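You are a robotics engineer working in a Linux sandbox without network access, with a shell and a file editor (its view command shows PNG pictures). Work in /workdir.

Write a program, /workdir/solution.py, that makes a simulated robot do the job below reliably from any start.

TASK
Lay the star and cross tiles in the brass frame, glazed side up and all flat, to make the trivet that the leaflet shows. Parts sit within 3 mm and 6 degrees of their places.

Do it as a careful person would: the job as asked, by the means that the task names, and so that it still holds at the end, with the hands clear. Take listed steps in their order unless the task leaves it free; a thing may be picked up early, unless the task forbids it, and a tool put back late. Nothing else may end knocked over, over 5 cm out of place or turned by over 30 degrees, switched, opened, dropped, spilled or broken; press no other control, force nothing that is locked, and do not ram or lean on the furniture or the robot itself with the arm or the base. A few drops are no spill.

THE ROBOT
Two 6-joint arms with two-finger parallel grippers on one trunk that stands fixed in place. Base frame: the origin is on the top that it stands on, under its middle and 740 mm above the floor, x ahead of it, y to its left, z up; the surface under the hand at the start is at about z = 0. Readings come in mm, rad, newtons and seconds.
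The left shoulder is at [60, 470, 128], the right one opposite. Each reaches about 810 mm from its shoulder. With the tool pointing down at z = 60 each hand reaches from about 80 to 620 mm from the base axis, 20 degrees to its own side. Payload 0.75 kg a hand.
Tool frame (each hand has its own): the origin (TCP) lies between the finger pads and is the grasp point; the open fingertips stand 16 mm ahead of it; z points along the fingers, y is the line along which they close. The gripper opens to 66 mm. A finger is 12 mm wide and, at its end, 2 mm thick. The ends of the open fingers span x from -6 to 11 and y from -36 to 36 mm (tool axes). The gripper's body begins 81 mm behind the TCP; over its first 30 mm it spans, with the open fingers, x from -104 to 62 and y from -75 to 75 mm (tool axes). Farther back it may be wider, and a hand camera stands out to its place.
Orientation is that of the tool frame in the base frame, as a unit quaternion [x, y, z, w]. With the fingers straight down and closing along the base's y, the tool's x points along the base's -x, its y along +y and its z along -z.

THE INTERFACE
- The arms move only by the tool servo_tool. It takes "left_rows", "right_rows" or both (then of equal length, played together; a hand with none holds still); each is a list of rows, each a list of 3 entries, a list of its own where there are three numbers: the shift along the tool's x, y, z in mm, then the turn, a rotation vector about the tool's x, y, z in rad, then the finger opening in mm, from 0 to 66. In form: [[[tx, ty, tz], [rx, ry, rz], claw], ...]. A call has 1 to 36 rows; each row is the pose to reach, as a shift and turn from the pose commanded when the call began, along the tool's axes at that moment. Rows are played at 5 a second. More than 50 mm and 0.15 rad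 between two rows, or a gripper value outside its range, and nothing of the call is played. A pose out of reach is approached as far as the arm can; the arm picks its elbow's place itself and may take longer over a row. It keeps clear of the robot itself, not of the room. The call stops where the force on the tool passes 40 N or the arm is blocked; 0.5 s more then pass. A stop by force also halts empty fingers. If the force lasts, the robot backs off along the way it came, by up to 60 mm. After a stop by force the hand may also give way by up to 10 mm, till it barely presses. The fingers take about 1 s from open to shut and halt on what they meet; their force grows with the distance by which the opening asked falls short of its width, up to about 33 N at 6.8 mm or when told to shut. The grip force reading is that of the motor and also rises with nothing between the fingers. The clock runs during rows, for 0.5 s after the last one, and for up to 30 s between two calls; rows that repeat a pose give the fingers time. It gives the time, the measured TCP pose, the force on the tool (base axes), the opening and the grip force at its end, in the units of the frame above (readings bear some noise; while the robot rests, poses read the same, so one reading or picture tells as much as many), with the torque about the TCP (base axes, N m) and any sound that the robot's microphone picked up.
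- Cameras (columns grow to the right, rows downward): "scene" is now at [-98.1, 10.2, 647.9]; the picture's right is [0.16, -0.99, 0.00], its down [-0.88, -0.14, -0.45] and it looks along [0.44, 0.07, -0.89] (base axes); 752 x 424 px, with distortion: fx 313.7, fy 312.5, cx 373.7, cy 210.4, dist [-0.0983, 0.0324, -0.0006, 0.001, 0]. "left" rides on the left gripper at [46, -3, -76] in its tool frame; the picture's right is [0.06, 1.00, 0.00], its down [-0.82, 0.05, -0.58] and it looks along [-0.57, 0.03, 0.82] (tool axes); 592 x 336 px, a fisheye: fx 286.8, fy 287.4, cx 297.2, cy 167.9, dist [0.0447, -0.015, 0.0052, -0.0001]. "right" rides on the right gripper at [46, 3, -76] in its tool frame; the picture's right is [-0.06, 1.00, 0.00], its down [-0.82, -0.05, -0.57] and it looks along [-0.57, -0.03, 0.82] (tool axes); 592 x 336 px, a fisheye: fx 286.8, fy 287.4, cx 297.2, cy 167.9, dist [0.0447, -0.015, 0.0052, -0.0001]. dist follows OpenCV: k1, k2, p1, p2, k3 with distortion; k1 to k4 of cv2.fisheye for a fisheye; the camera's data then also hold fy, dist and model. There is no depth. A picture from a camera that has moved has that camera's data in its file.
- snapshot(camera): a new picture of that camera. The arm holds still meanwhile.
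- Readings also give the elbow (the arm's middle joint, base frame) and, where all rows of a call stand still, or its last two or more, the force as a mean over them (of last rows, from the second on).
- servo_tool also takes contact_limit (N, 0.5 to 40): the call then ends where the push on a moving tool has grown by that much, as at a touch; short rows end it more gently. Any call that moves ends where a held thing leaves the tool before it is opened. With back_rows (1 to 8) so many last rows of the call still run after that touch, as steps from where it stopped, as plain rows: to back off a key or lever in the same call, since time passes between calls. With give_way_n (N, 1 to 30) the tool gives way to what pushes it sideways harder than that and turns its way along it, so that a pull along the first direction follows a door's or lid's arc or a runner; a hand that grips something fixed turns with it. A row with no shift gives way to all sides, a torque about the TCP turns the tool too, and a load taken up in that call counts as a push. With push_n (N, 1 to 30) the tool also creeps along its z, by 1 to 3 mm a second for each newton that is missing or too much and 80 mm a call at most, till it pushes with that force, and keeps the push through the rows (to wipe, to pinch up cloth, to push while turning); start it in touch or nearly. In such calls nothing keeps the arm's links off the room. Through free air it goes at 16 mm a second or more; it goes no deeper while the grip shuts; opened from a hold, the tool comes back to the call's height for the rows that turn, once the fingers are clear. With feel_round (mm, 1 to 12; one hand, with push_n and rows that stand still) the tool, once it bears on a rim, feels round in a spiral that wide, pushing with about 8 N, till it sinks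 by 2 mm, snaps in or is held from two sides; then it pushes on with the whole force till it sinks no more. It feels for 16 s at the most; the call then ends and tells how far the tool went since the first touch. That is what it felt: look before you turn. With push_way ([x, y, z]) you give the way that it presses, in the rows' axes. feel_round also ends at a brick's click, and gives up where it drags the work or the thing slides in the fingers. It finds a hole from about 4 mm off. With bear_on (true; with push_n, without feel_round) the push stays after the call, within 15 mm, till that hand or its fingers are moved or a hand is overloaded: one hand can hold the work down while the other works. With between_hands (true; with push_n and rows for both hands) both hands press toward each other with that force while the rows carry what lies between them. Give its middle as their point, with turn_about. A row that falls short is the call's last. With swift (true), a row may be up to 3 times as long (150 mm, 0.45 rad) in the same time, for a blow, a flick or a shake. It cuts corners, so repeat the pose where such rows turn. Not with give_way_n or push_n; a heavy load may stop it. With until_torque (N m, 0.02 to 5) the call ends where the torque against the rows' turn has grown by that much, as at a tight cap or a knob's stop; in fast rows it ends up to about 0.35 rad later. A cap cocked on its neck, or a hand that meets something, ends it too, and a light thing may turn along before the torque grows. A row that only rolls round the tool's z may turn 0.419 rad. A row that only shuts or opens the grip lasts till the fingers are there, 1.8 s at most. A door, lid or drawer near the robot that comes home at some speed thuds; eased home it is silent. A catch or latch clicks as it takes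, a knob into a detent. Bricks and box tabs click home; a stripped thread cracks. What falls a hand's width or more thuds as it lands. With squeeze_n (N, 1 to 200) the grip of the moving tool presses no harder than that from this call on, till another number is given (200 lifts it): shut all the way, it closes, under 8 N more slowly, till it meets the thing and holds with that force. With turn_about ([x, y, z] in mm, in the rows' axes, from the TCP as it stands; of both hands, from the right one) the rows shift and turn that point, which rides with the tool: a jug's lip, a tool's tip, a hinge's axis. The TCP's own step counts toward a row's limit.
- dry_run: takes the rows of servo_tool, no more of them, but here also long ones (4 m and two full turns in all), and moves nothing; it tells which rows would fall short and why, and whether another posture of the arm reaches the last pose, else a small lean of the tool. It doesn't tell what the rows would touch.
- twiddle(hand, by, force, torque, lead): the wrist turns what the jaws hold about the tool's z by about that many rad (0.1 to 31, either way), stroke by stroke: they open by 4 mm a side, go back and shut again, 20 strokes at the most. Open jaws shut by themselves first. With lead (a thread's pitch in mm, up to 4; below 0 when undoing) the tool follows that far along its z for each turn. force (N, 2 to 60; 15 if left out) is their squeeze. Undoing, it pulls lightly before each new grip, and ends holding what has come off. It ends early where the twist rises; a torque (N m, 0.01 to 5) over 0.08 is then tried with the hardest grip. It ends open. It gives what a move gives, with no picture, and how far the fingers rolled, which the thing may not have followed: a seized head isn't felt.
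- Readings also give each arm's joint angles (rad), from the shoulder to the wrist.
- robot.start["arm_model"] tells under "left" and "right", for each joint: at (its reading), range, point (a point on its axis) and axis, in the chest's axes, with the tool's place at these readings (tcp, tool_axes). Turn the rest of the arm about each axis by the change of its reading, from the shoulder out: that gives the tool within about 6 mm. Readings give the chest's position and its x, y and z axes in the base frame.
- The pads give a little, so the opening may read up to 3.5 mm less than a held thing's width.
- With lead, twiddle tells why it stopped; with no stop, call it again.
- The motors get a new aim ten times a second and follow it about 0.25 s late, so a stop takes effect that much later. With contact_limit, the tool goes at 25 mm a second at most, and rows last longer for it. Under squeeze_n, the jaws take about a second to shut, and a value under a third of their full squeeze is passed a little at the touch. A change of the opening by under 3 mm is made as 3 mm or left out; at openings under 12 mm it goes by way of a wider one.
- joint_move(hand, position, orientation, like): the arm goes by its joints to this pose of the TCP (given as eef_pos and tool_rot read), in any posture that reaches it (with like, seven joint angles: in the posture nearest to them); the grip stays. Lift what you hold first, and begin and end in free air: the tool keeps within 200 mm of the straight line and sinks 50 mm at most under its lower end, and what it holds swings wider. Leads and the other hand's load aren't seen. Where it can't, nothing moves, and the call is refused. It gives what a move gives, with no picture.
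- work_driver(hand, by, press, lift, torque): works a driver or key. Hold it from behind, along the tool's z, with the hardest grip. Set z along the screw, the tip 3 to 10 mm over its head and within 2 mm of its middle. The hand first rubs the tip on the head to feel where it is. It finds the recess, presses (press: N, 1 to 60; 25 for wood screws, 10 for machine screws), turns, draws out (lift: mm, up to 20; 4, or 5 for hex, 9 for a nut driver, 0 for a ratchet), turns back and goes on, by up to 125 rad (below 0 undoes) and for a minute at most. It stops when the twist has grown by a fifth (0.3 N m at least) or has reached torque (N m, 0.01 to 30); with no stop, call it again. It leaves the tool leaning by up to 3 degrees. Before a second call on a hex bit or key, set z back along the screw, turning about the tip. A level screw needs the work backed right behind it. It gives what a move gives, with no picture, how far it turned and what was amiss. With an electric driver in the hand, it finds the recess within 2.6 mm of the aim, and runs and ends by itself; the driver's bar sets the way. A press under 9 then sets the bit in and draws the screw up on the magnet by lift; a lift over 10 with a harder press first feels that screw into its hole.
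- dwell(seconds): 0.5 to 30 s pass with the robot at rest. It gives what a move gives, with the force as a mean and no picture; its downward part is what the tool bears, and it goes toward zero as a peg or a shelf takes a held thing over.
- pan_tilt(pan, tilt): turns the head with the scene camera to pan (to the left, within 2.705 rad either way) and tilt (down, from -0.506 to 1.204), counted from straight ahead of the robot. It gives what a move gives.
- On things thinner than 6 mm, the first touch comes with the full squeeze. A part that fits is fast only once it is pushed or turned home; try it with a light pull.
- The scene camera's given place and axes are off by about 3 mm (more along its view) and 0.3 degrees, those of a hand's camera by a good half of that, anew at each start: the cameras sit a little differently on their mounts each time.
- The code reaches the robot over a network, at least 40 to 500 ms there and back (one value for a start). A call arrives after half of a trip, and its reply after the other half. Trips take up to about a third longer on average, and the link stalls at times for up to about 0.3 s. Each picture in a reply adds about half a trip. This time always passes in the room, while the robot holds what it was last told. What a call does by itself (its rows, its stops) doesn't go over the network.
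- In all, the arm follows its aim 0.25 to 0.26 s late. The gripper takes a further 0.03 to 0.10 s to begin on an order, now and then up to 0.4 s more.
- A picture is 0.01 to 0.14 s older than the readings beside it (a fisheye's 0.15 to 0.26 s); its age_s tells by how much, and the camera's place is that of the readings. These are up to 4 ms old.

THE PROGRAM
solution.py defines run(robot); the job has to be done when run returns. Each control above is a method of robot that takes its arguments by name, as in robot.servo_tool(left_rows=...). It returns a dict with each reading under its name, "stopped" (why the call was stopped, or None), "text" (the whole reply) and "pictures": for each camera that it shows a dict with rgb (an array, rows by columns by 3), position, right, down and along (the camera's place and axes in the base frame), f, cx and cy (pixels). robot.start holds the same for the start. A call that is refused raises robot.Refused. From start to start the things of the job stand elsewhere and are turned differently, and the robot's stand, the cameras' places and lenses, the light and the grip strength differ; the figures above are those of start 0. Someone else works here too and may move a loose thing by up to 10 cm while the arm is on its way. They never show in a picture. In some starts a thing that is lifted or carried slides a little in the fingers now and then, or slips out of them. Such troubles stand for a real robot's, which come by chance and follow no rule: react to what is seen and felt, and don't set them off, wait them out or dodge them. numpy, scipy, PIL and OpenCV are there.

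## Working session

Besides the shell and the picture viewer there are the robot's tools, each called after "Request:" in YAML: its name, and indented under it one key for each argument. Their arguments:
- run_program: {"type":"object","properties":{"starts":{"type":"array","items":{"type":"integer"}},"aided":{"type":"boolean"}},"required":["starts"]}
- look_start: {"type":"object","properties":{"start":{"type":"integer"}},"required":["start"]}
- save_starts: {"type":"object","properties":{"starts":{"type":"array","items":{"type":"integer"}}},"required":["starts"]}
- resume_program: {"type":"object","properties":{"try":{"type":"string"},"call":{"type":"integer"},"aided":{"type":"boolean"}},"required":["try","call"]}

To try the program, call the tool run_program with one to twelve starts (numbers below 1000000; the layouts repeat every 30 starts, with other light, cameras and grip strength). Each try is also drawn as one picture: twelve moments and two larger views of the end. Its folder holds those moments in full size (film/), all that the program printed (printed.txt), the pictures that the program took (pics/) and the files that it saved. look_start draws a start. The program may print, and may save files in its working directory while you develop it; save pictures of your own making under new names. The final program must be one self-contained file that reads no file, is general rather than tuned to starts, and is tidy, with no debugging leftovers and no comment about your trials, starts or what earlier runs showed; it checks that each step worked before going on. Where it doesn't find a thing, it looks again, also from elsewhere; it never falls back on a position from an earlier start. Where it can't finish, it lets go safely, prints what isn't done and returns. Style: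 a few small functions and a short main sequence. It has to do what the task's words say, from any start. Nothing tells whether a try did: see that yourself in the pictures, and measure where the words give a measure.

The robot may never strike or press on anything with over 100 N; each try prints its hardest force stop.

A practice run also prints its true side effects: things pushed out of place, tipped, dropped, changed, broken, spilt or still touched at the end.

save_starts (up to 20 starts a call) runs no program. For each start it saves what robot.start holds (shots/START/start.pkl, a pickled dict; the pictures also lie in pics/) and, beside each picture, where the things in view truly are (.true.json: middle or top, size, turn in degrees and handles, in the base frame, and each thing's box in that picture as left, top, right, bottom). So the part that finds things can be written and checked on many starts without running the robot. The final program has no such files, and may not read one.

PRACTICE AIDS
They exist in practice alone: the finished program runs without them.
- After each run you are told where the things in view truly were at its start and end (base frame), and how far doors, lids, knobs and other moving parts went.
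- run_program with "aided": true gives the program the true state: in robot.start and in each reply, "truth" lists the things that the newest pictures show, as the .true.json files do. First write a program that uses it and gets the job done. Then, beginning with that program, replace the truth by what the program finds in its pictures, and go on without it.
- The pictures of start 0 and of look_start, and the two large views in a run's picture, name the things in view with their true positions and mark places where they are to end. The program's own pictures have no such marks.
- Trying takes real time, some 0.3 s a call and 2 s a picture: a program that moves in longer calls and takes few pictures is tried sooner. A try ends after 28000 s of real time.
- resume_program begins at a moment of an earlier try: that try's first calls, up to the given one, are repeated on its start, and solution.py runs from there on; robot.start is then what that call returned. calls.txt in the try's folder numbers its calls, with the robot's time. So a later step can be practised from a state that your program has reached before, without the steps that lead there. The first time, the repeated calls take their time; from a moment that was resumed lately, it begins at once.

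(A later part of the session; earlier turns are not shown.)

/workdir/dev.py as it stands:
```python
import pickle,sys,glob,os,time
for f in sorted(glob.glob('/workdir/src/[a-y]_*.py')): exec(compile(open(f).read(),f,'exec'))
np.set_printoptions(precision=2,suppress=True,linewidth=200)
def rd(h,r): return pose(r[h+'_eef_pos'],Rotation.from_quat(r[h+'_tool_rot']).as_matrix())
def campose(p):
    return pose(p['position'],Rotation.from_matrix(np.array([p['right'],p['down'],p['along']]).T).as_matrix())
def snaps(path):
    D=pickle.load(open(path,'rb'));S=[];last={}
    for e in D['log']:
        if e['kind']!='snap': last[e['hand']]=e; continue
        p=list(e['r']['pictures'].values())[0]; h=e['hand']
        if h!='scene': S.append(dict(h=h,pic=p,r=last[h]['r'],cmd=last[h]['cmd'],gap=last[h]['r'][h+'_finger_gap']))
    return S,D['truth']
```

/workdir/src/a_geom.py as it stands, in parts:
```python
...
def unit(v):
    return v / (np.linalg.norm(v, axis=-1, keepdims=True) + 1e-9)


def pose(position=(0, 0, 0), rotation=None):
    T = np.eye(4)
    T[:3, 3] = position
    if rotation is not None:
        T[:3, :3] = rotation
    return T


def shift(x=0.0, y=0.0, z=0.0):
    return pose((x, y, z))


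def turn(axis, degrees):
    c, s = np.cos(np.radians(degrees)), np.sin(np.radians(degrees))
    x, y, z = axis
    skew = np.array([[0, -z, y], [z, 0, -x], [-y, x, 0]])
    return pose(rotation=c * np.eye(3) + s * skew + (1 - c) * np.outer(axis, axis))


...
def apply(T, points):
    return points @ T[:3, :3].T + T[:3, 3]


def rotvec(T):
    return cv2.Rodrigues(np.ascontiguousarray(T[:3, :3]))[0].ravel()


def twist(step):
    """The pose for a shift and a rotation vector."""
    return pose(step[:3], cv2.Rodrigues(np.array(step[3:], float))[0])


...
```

View /workdir/v/a.png

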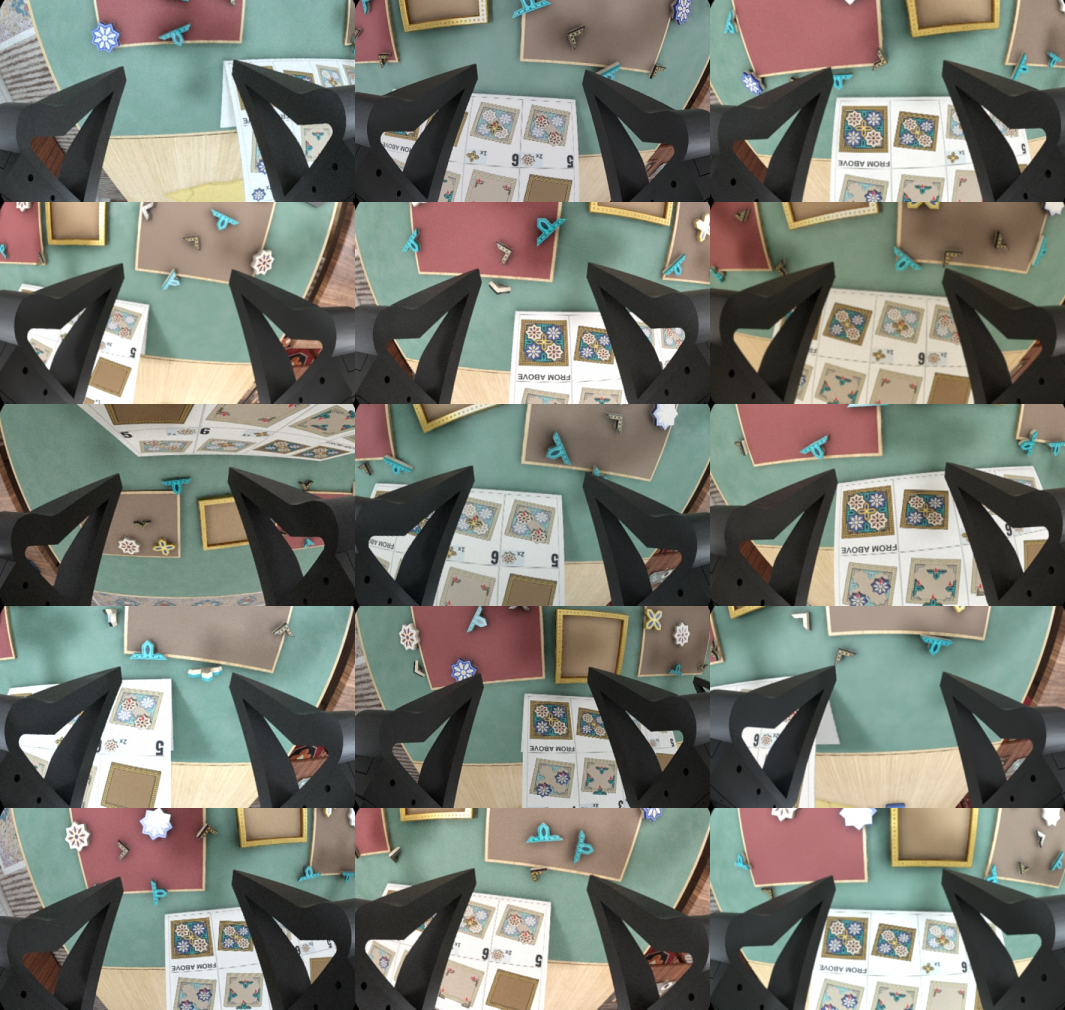

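```bash
cd /workdir; cat > src/b_shapes.py <<'E'


# ---------------------------------------------------------------- the parts

PITCH = 66.0                    # from one star's middle to the next
THICK = 14.0
PAINT = {name: np.array(rgb, float) for name, rgb in dict(
    black=(35, 33, 33), teal=(55, 175, 180), navy=(25, 55, 70), blue=(40, 60, 160),
    white=(225, 220, 210), yellow=(215, 185, 75), rust=(160, 95, 45),
    clay=(190, 170, 140)).items()}
EDGE = np.dtype([("point", float, 3), ("along", float, 3), ("inward", float, 3),
                 ("faces", float, (2, 3)), ("hue", float, 3), ("line", bool), ("tag", int)])


def stroke(a, b, inward, faces, hue=(0, 0, 0), line=False, step=1.5, tag=0):
    """Samples of one straight edge. hue is the change of colour toward inward, where known."""
    a, b = np.array(a, float), np.array(b, float)
    count = max(1, round(np.linalg.norm(b - a) / step))
    edge = np.zeros(count, EDGE)
    edge["point"] = a + np.outer((np.arange(count) + 0.5) / count, b - a)
    edge["along"] = (b - a) / count
    edge["inward"], edge["faces"], edge["line"], edge["tag"] = inward, faces, line, tag
    edge["hue"] = unit(np.array(hue, float))
    return edge


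def sides(outline, z):
    """Ends and outward normal of each side of a counter-clockwise outline at height z."""
    points = np.c_[outline, np.full(len(outline), z)]
    return [(a, b, unit(np.cross(b - a, Z))) for a, b in zip(points, np.roll(points, -1, 0))]


def inset(outline, by):
    after = np.array([normal[:2] for _, _, normal in sides(outline, 0)])
    before = np.roll(after, 1, 0)
    return outline - by * (before + after) / (1 + (before * after).sum(1))[:, None]


def spun(points, count):
    return [np.array(points) @ turn(Z, 360 * k / count)[:2, :2].T for k in range(count)]


def dot(x, y, radius):
    return np.vstack(spun([(radius, 0)], max(6, round(4 * radius)))) + (x, y)


def petal(start, end, half_width):
    along = np.linspace(-1, 1, round((end - start) / 2))
    half = np.c_[(start + end) / 2 + along * (end - start) / 2, -half_width * (1 - along ** 2) ** 0.75]
    return np.vstack([half[:-1], half[:0:-1] * (1, -1)])


class Tile:
    """A prism, glazed on its upper half, with its origin at half its thickness."""

    def __init__(self, name, outline, folds, glaze, border, border_inset, motifs, gap=0.6, glaze_z=0.0):
        self.name, self.folds, self.glaze = name, folds, glaze
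        self.outline = inset(np.array(outline, float), gap)
        self.radius = np.linalg.norm(self.outline, axis=1).max()
        self.corners = np.array([a for z in (-THICK / 2, THICK / 2) for a, _, _ in sides(self.outline, z)])
        up, edges = Z * THICK, []
        walls = sides(self.outline, -THICK / 2)
        for (a, b, normal), (_, _, before) in zip(walls, walls[-1:] + walls):
            edges.append(stroke(a, b, Z, (-Z, normal), tag=1))
            edges.append(stroke(a + up, b + up, -normal, (Z, normal), tag=2))
            edges.append(stroke(a + up / 2+Z*glaze_z, b + up / 2+Z*glaze_z, Z, (normal, normal), PAINT[glaze] - PAINT["clay"], tag=3))
            if np.cross(before, normal)[2] > 0:
                edges.append(stroke(a, a + up, b - a, (before, normal), tag=4))
        for a, b, normal in sides(inset(self.outline, border_inset), THICK / 2):
            edges.append(stroke(a, b, -normal, (Z, Z), PAINT[border] - PAINT[glaze], line=True, tag=5))
        for k,(figures, paint, ground) in enumerate(motifs):
          for figure in figures:
            for a, b, normal in sides(figure, THICK / 2):
                edges.append(stroke(a, b, -normal, (Z, Z), PAINT[paint] - PAINT[ground], tag=6+k))
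        self.edges = np.concatenate(edges)

    def shown(self, points, eye):
        """Which points of the surface the prism itself doesn't hide from the eye."""
        ray = eye - points
        rise = np.where(np.abs(ray[:, 2]) < 1e-6, 1e-6, ray[:, 2])
        leave = (np.sign(rise) * THICK / 2 - points[:, 2]) / rise
        side = np.roll(self.outline, -1, 0) - self.outline
        gap = self.outline[None] - points[:, None, :2]
        across = ray[:, :1] * side[:, 1] - ray[:, 1:2] * side[:, 0] + 1e-9
        t = (gap[..., 0] * side[:, 1] - gap[..., 1] * side[:, 0]) / across
        s = (gap[..., 0] * ray[:, 1:2] - gap[..., 1] * ray[:, :1]) / across
        return ~((t > 1e-3) & (t < leave[:, None]) & (s > 0) & (s < 1)).any(1)


def make_tiles(r=PITCH / 2):
    w = r * (1 - 0.5 ** 0.5)                    # half the width of a cross's arm
    arm = [(w, -w), (r - w, -w), (r, 0), (r - w, w)]
    star = np.vstack(spun([(r, 0), (r - w, w)], 8))
    cross = np.vstack(spun(arm, 4))
    edge = np.array([(-r, 0), (r, 0), (r - w, w), (w, w), (w, r - w), (0, r), (-w, r - w), (-w, w), (w - r, w)])
    corner = np.array([(0, 0), (r, 0), (r - w, w), (w, w), (w, r - w), (0, r)])

    def flower(ground, outer, inner):
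        return [(spun(petal(7.2, 24.5, 3.9), 8), outer, ground), (spun(petal(11, 20.5, 1.7), 8), inner, outer),
                ([dot(0, 0, 5.9)], outer, ground), ([dot(0, 0, 3.4)], inner, outer),
                (spun(dot(16.45, 6.8, 1.5), 8), inner, ground)]

    edge_motifs = [([spun(petal(8.8, 25.9, 3.7), 4)[1] - (0, w)], "navy", "teal"),
                   ([dot(9.3 * k, 5.1 - w, 1.35) for k in range(-2, 3)], "navy", "teal")]
    corner_motifs = [([dot(4.85 + x - w, 4.85 + y - w, 1.35) for x, y in
                       ((0, 0), (7.1, 0), (14.2, 0), (0, 7.1), (0, 14.2))], "yellow", "black")]
    cross_motifs = [(spun(petal(5.3, 25.5, 3.7), 4), "blue", "yellow"), ([dot(0, 0, 3)], "white", "yellow")]
    return {tile.name: tile for tile in (
        Tile("corner", corner - w, 1, "black", "yellow", 1.7, corner_motifs),
        Tile("edge", edge - (0, w), 1, "teal", "navy", 2.1, edge_motifs),
        Tile("blue star", star, 8, "blue", "white", 1.9, flower("blue", "white", "yellow")),
        Tile("white star", star, 8, "white", "rust", 1.9, flower("white", "rust", "blue")),
        Tile("cross", cross, 4, "yellow", "blue", 2.2, cross_motifs))}


TILES = make_tiles()
E
cat > src/c_view.py <<'E'


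# ---------------------------------------------------------------- pictures

class View:
    """A picture with its lens and its place."""

    def __init__(self, picture, place=None):
        self.rgb = np.asarray(picture["rgb"], np.float32)
        self.focal = np.array([picture["f"], picture["fy"]])
        self.centre = np.array([picture["cx"], picture["cy"]])
        self.dist, self.fisheye = picture["dist"], picture["model"] == "fisheye"
        axes = Rotation.from_matrix(np.c_[picture["right"], picture["down"], picture["along"]])
        self.place = pose(picture["position"], axes.as_matrix()) if place is None else place
        self.clear = np.ones(self.rgb.shape[:2], np.uint8)      # 0 where something is in the way

    def project(self, points):
        x, y, z = np.moveaxis((points - self.place[:3, 3]) @ self.place[:3, :3], -1, 0)
        if self.fisheye:
            radius = np.hypot(x, y) + 1e-9
            off = np.minimum(np.arctan2(radius, z), 1.6)
            scale = off * np.polyval([*self.dist[::-1], 1], off ** 2) / radius
            return np.stack([x * scale, y * scale], -1) * self.focal + self.centre
        x, y = x / np.maximum(z, 1), y / np.maximum(z, 1)
        k1, k2, p1, p2, k3 = self.dist
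        r2 = x * x + y * y
        scale = np.polyval([k3, k2, k1, 1], r2)
        return np.stack([x * scale + 2 * p1 * x * y + p2 * (r2 + 2 * x * x),
                         y * scale + 2 * p2 * x * y + p1 * (r2 + 2 * y * y)], -1) * self.focal + self.centre

    def colours(self, pixels):
        return cv2.remap(self.rgb, pixels.astype(np.float32), None, cv2.INTER_LINEAR,
                         borderMode=cv2.BORDER_REPLICATE)

    def sees(self, pixels):
        height, width = self.clear.shape
        u, v = np.moveaxis(np.clip(pixels, -1, 9999).round().astype(int), -1, 0)
        inside = (u > 1) & (v > 1) & (u < width - 2) & (v < height - 2)
        return inside & (self.clear[v.clip(0, height - 1), u.clip(0, width - 1)] > 0)


class Outline:
    """The edges of a shape at a pose as they should appear in a view."""

    def __init__(self, view, shape, T, min_facing=0.12):
        eye = apply(inv(T), view.place[:3, 3])
        edges = shape.edges
        facing = np.einsum("nij,nj->ni", edges["faces"], unit(eye - edges["point"])).max(1)
        edges = edges[facing > min_facing]
        edges = edges[shape.shown(edges["point"], eye)]
        points = apply(T, edges["point"])
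        pixels = view.project(points)
        seen = view.sees(pixels)
        self.edges, self.points, self.pixels = edges[seen], points[seen], pixels[seen]
        slope = (view.project(self.points[:, None] + 0.1 * np.eye(3)) - self.pixels[:, None]) / 0.1
        along = np.einsum("ni,nij->nj", self.edges["along"] @ T[:3, :3].T, slope)
        inward = np.einsum("ni,nij->nj", self.edges["inward"] @ T[:3, :3].T, slope)
        self.length, self.along = np.linalg.norm(along, axis=1), unit(along)
        normal = self.along[:, ::-1] * (1, -1)
        self.normal = normal * np.where((normal * inward).sum(1) < 0, -1, 1)[:, None]
        self.slope = np.einsum("nij,nj->ni", slope, self.normal)    # pixels across the edge for each mm

    def search(self, view, reach):
        """How far each edge lies from its place in the picture (pixels), and how clearly it shows."""
        steps = np.arange(-2 * reach - 4, 2 * reach + 5) / 2
        path = self.pixels[:, None] + steps[:, None] * self.normal[:, None]
        strip = sum(view.colours(path + k * self.along[:, None]) for k in (-1, 0, 1)) / 3
        rise = (strip[:, 4:-2] + strip[:, 5:-1] - strip[:, 2:-4] - strip[:, 1:-5]) / 4
        ridge = (2 * strip[:, 3:-3] - strip[:, 6:] - strip[:, :-6]) / 3
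        change = np.where(self.edges["line"][:, None, None], ridge, rise)
        hue = self.edges["hue"]
        answer = np.where(hue.any(1)[:, None], np.einsum("nsc,nc->ns", change, hue), np.linalg.norm(change, axis=2))
        before, here, after = answer[:, :-2], answer[:, 1:-1], answer[:, 2:]
        steps = steps[4:-4]
        peaks = np.where((here >= before) & (here > after) & (here > 0), here, 0)
        rows, best = np.arange(len(hue)), np.argmax(np.sqrt(peaks) * np.exp(-(steps / reach) ** 2), 1)
        before, here, after = before[rows, best], here[rows, best], after[rows, best]
        offset = steps[best] + np.clip(0.25 * (before - after) / (before - 2 * here + after - 1e-6), -0.25, 0.25)
        strength = peaks[rows, best] * view.sees(self.pixels + offset[:, None] * self.normal)
        return offset, np.clip((strength - 3) / 9, 0, 1)


def fit(view, shape, T, reaches=(6, 4, 3, 2, 2), prior=None, slack=(20, 20, 20, 0.5, 0.5, 0.5)):
    """Moves a pose till the shape's edges lie on the picture's, held to prior within slack (mm, rad)."""
    prior, stiffness = T if prior is None else prior, np.diag(1 / np.square(slack))
    for reach in reaches:
        outline = Outline(view, shape, T)
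        if len(outline.edges) < 8:
            break
        offset, clarity = outline.search(view, reach)
        rates = np.c_[outline.slope, np.cross(outline.points - T[:3, 3], outline.slope)]
        back = np.r_[prior[:3, 3] - T[:3, 3], rotvec(prior @ inv(T))]
        step = np.zeros(6)
        for spread in (1, 0.5, 0.25, 0.2):
            weights = clarity / (1 + ((offset - rates @ step) / (spread * reach)) ** 2) ** 2
            weighted = rates.T * weights
            step = np.linalg.solve(weighted @ rates + stiffness, weighted @ offset + stiffness @ back)
        T = pose(T[:3, 3] + step[:3], twist(step)[:3, :3] @ T[:3, :3])
    return T


def support(view, shape, T):
    """The share of a shape's expected edges that the picture shows, and their length in pixels."""
    outline = Outline(view, shape, T)
    if len(outline.edges) < 8:
        return 0.0, 0.0
    offset, clarity = outline.search(view, 2)
    total = outline.length.sum()
    return (clarity * np.exp(-(offset / 1.0) ** 2)) @ outline.length / total, total
E
cat >> dev.py <<'E'
def overlay(view,items,centre=None,half=110,z=3,clear=False):
    im=np.clip(view.rgb[:,:,::-1],0,255).astype(np.uint8).copy()
    if clear: im[view.clear==0]=im[view.clear==0]//2+np.array([60,0,60],np.uint8)
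    if centre is None: x0=y0=0; sub=im
    else:
        x0,y0=int(centre[0])-half,int(centre[1])-half
        sub=cv2.copyMakeBorder(im,600,600,600,600,cv2.BORDER_CONSTANT)[y0+600:y0+600+2*half,x0+600:x0+600+2*half]
    sub=cv2.resize(sub,None,fx=z,fy=z,interpolation=cv2.INTER_CUBIC)
    for sh,T in items:
        o=Outline(view,sh,T)
        if len(o.edges)<1: continue
        off,cl=o.search(view,2)
        for p,f,c in zip(o.pixels,off,cl):
            u=((p-(x0,y0)+.5)*z-.5)*16
            cv2.circle(sub,(int(u[0]),int(u[1])),12,(0,255,0) if c>.3 and abs(f)<.8 else (0,0,255),-1,cv2.LINE_AA,4)
    return sub
def grid(ims,cols,out):
    h=max(i.shape[0] for i in ims); w=max(i.shape[1] for i in ims); rows=(len(ims)+cols-1)//cols
    M=np.zeros((rows*h,cols*w,3),np.uint8)
    for k,i in enumerate(ims): M[k//cols*h:k//cols*h+i.shape[0],k%cols*w:k%cols*w+i.shape[1]]=i
    cv2.imwrite(out,M)
def label(im,s,y=14): cv2.putText(im,s,(3,y),0,0.45,(0,0,0),3); cv2.putText(im,s,(3,y),0,0.45,(255,255,255),1); return im
KIND={'black corner tile':'corner','teal edge tile':'edge','blue star tile':'blue star','white star tile':'white star','yellow cross tile':'cross'}
def truepose(t):
    sh=TILES[KIND[t['name']]]; mid=(sh.outline.max(0)+sh.outline.min(0))/2
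    return pose(t['centre'])@turn(Z,t['yaw'])@shift(-mid[0],-mid[1])
E
cat > /tmp/a.py <<'E'
exec(open('/workdir/dev.py').read())
out=[];data=[]
for st in (0,23):
    S,truth=snaps(f'runs/006_start{st}/log.pkl');done=[]
    for t in truth:
        if 'tile' in t['name'] and t['name'] not in [d['name'] for d in done] and t['centre'][1]>0: done.append(t)
    for i,s in enumerate(S[-25:]):
        t=done[i//5]; sh=TILES[KIND[t['name']]]; v=View(s['pic']); T0=truepose(t)
        c=[]
        for dx in range(-12,13,4):
            for dy in range(-12,13,4):
                T=fit(v,sh,shift(dx,dy,-3)@T0,(6,4),slack=(5,5,1,.03,.03,.05)); c.append((support(v,sh,T)[0],T))
        T=fit(v,sh,max(c,key=lambda x:x[0])[1],(4,3,2,2,2,2)); sp=support(v,sh,T)
        print(st,sh.name,T[:3,3]-T0[:3,3],np.degrees(rotvec(T@inv(T0))),round(sp[0],2))
        data.append((s['pic'],sh.name,T))
        if i%5 in(1,3) and st==0: out.append(overlay(v,[(sh,T)],v.project(T[:3,3]),half=80,z=2.5))
grid(out,4,'v/a.png'); pickle.dump(data,open('/tmp/tilefits.pkl','wb'))
E
time python3 /tmp/a.py
```

```text
0 corner [-1.37  8.2  -9.68] [-0.08  4.72  0.18] 0.73
0 corner [-0.34  4.68 -0.74] [ 6.91 -5.63  0.73] 0.34
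0 corner [ 4.83 12.75 -9.09] [3.54 3.06 0.22] 0.6
0 corner [  8.71  -0.42 -11.67] [1.06 0.48 0.83] 0.66
0 corner [ -2.86  -3.92 -11.61] [-5.28  4.13 -2.09] 0.73
0 edge [-2.18  7.96 -5.12] [5.06 4.32 0.17] 0.75
0 edge [-3.34  1.62 -2.36] [-0.02  2.77 -0.38] 0.77
0 edge [ 2.26 10.02 -7.03] [ 5.15  0.98 -0.64] 0.64
0 edge [ 5.34 -2.14 -9.11] [0.49 0.46 0.81] 0.68
0 edge [-3.11 -2.33 -6.47] [-5.14  1.48 -0.52] 0.71
0 blue star [-0.95  9.21 -5.42] [1.55 1.9  0.04] 0.9
0 blue star [-2.9   2.24 -2.52] [-0.11  3.34 -0.49] 0.88
0 blue star [ 3.05 10.78 -4.17] [ 0.9   2.29 -0.14] 0.76
0 blue star [ 4.82  4.07 -6.74] [ 1.31  1.85 -0.26] 0.8
0 blue star [-3.2   0.51 -5.63] [ 0.01  2.58 -0.92] 0.63
0 white star [-1.04  8.42 -5.03] [1.3  2.41 0.36] 0.86
0 white star [-2.31  2.6  -1.66] [-0.49  3.46 -0.39] 0.86
0 white star [ 3.18 10.1  -4.18] [0.54 2.51 0.34] 0.75
0 white star [ 6.29  4.05 -5.97] [1.31 1.97 0.49] 0.74
0 white star [-2.01  1.66 -4.17] [ 0.52  2.45 -0.35] 0.73
0 cross [ 0.29  9.32 -2.79] [2.27 2.64 0.35] 0.86
0 cross [-1.1   4.1  -0.15] [-0.19  2.9  -0.57] 0.82
0 cross [ 4.26 10.49 -2.56] [0.66 2.54 0.1 ] 0.64
0 cross [ 9.79  5.46 -4.76] [1.52 1.36 0.6 ] 0.63
0 cross [-0.33  4.12 -2.54] [ 1.49  2.61 -0.55] 0.66
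23 corner [-1.13  0.55 -7.83] [-3.37 -0.36  1.85] 0.76
23 corner [ 3.74  2.79 -3.54] [ 15.98 -13.67   1.72] 0.52
23 corner [ 3.48 10.26 -6.42] [ 2.28 -0.62  1.8 ] 0.62
23 corner [ 5.51 -1.49 -4.72] [-0.88 -0.37  0.98] 0.52
23 corner [-0.58 -4.62 -7.64] [-3.22  4.24  0.88] 0.71
23 edge [-1.7   1.43 -2.4 ] [1.83 0.6  1.68] 0.83
23 edge [ 0.85  0.83 -1.7 ] [-1.06  1.04  1.47] 0.8
23 edge [ 1.24  7.44 -2.84] [ 1.43 -0.76  0.95] 0.65
23 edge [ 4.52  0.12 -3.27] [-0.92 -0.17  2.  ] 0.69
23 edge [-0.6  -3.57 -3.54] [-4.67  1.1   1.66] 0.71
23 blue star [-1.15  1.23 -3.32] [0.7  0.4  1.92] 0.87
23 blue star [ 1.04  0.8  -2.01] [0.65 1.11 1.79] 0.89
23 blue star [ 1.2   5.47 -1.95] [0.22 0.73 1.8 ] 0.79
23 blue star [ 1.16  5.48 -1.81] [0.11 0.7  1.77] 0.79
23 blue star [ 2.5  -0.87 -2.07] [-0.45  0.65  1.68] 0.85
23 white star [ 0.1   2.98 -3.39] [  1.38 -12.4    1.45] 0.79
23 white star [ 1.74  2.39 -2.29] [  0.94 -11.79   1.27] 0.86
23 white star [ 1.86  8.28 -1.58] [  0.47 -12.01   1.34] 0.77
23 white star [ 5.89  3.84 -2.36] [  1.01 -11.53   1.39] 0.64
23 white star [ 0.52  0.35 -2.29] [  1.22 -11.73   1.33] 0.74
23 cross [ 0.59  2.81 -3.63] [ 1.77 -0.19  1.49] 0.84
23 cross [ 2.65  2.74 -2.45] [0.65 0.55 1.3 ] 0.83
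23 cross [ 2.05  7.98 -1.87] [0.3  0.14 1.32] 0.67
23 cross [ 5.79  4.23 -2.74] [0.38 0.58 1.54] 0.62
23 cross [ 1.3   1.24 -1.91] [ 0.97 -0.22  1.59] 0.64
real	0m15.984s
user	0m15.849s
sys	0m0.256s
```

View /workdir/v/a.png

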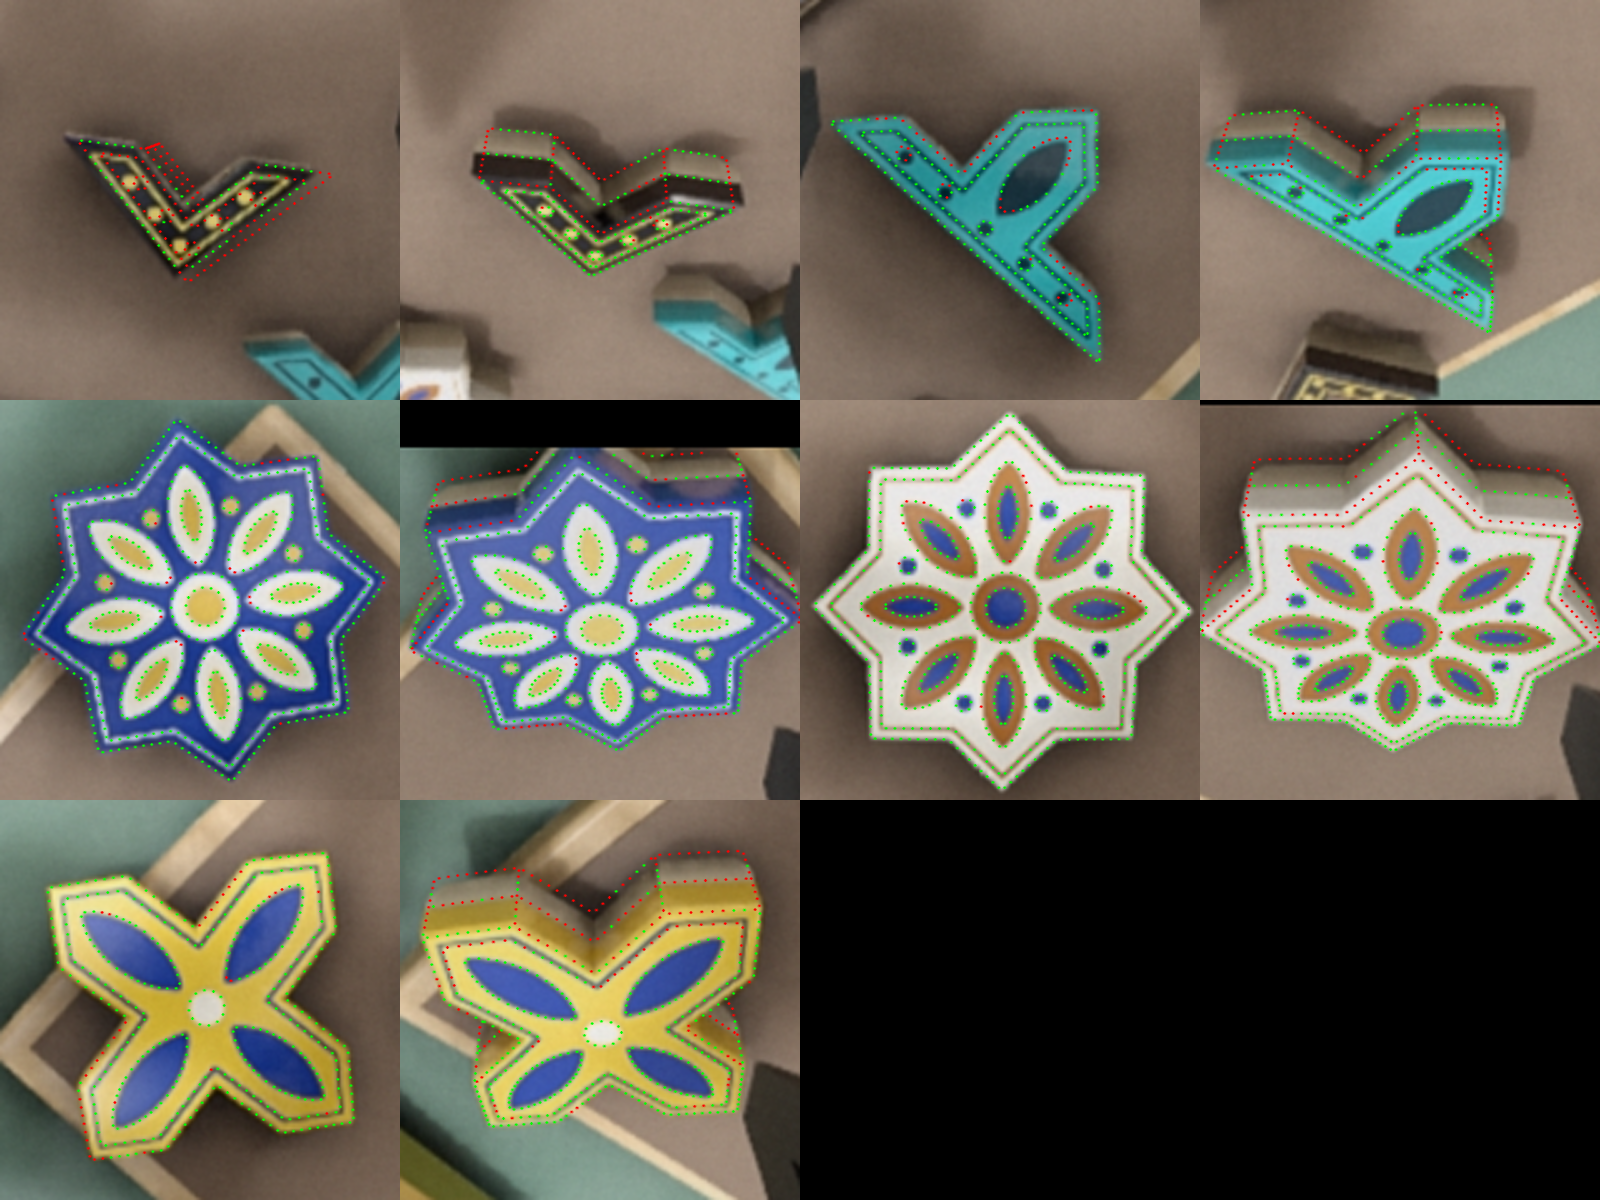

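```bash
cd /workdir; cat > solution.py <<'E'
import numpy as np, pickle
from scipy.spatial.transform import Rotation as Rot
DOWN=np.diag([-1.,1,-1])
def Rz(a): return Rot.from_euler('z',a,degrees=True).as_matrix()
def Ry(a): return Rot.from_euler('y',a,degrees=True).as_matrix()
def run(robot):
    log=[]; cmd={}; truth=robot.start['truth']; cur=[None]
    def rec(kind,h,r):
        log.append(dict(kind=kind,hand=h,cmd=cmd.get(h),tile=cur[0],r={k:v for k,v in r.items() if k not in('text','truth')}))
    def jm(h,p,R):
        try: r=robot.joint_move(hand=h,position=[float(x) for x in p],orientation=Rot.from_matrix(R).as_quat().tolist())
        except robot.Refused as e: return False
        cmd[h]=(np.array(p,float),R); rec('jm',h,r); return True
    def snap(c): r=robot.snapshot(camera=c); rec('snap',c,r); return r
    jm('left',[300,470,230],DOWN); jm('right',[300,-470,230],DOWN)
    robot.pan_tilt(pan=0,tilt=1.0); truth=snap('scene')['truth']
    F=[t for t in truth if 'frame' in t['name']][0]
    for h,s in (('left',1),('right',-1)):
        cur[0]=None; snap(h)
        if jm(h,[290,s*270,200],DOWN): snap(h)
        for t in truth+[F]:
            if 'tile' not in t['name'] and t is not F or (s*t['centre'][1]<0 and t is not F): continue
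            if t is F and cur[0] is F: continue
            if t is F and truth.index(F)==0 and cur[0] is None: continue
            cur[0]=t; c=np.array(t['centre']); y0=np.degrees(np.arctan2(c[1]-s*470,c[0]-60))
            odd=t['tilt']>45
            for dy,z in ((0,95),)+(((70,85),(-70,75)) if odd else ()):
                R=Rz(y0+dy)@Ry(-8 if t is F else 0)@DOWN
                if jm(h,np.r_[c[:2],z+(40 if t is F else 0)]+R[:,0]*8,R): snap(h)
        jm(h,[300,s*400,230],DOWN)
    pickle.dump(dict(log=log,truth=truth),open('log.pkl','wb'))
E
```

```text
(no output)
```

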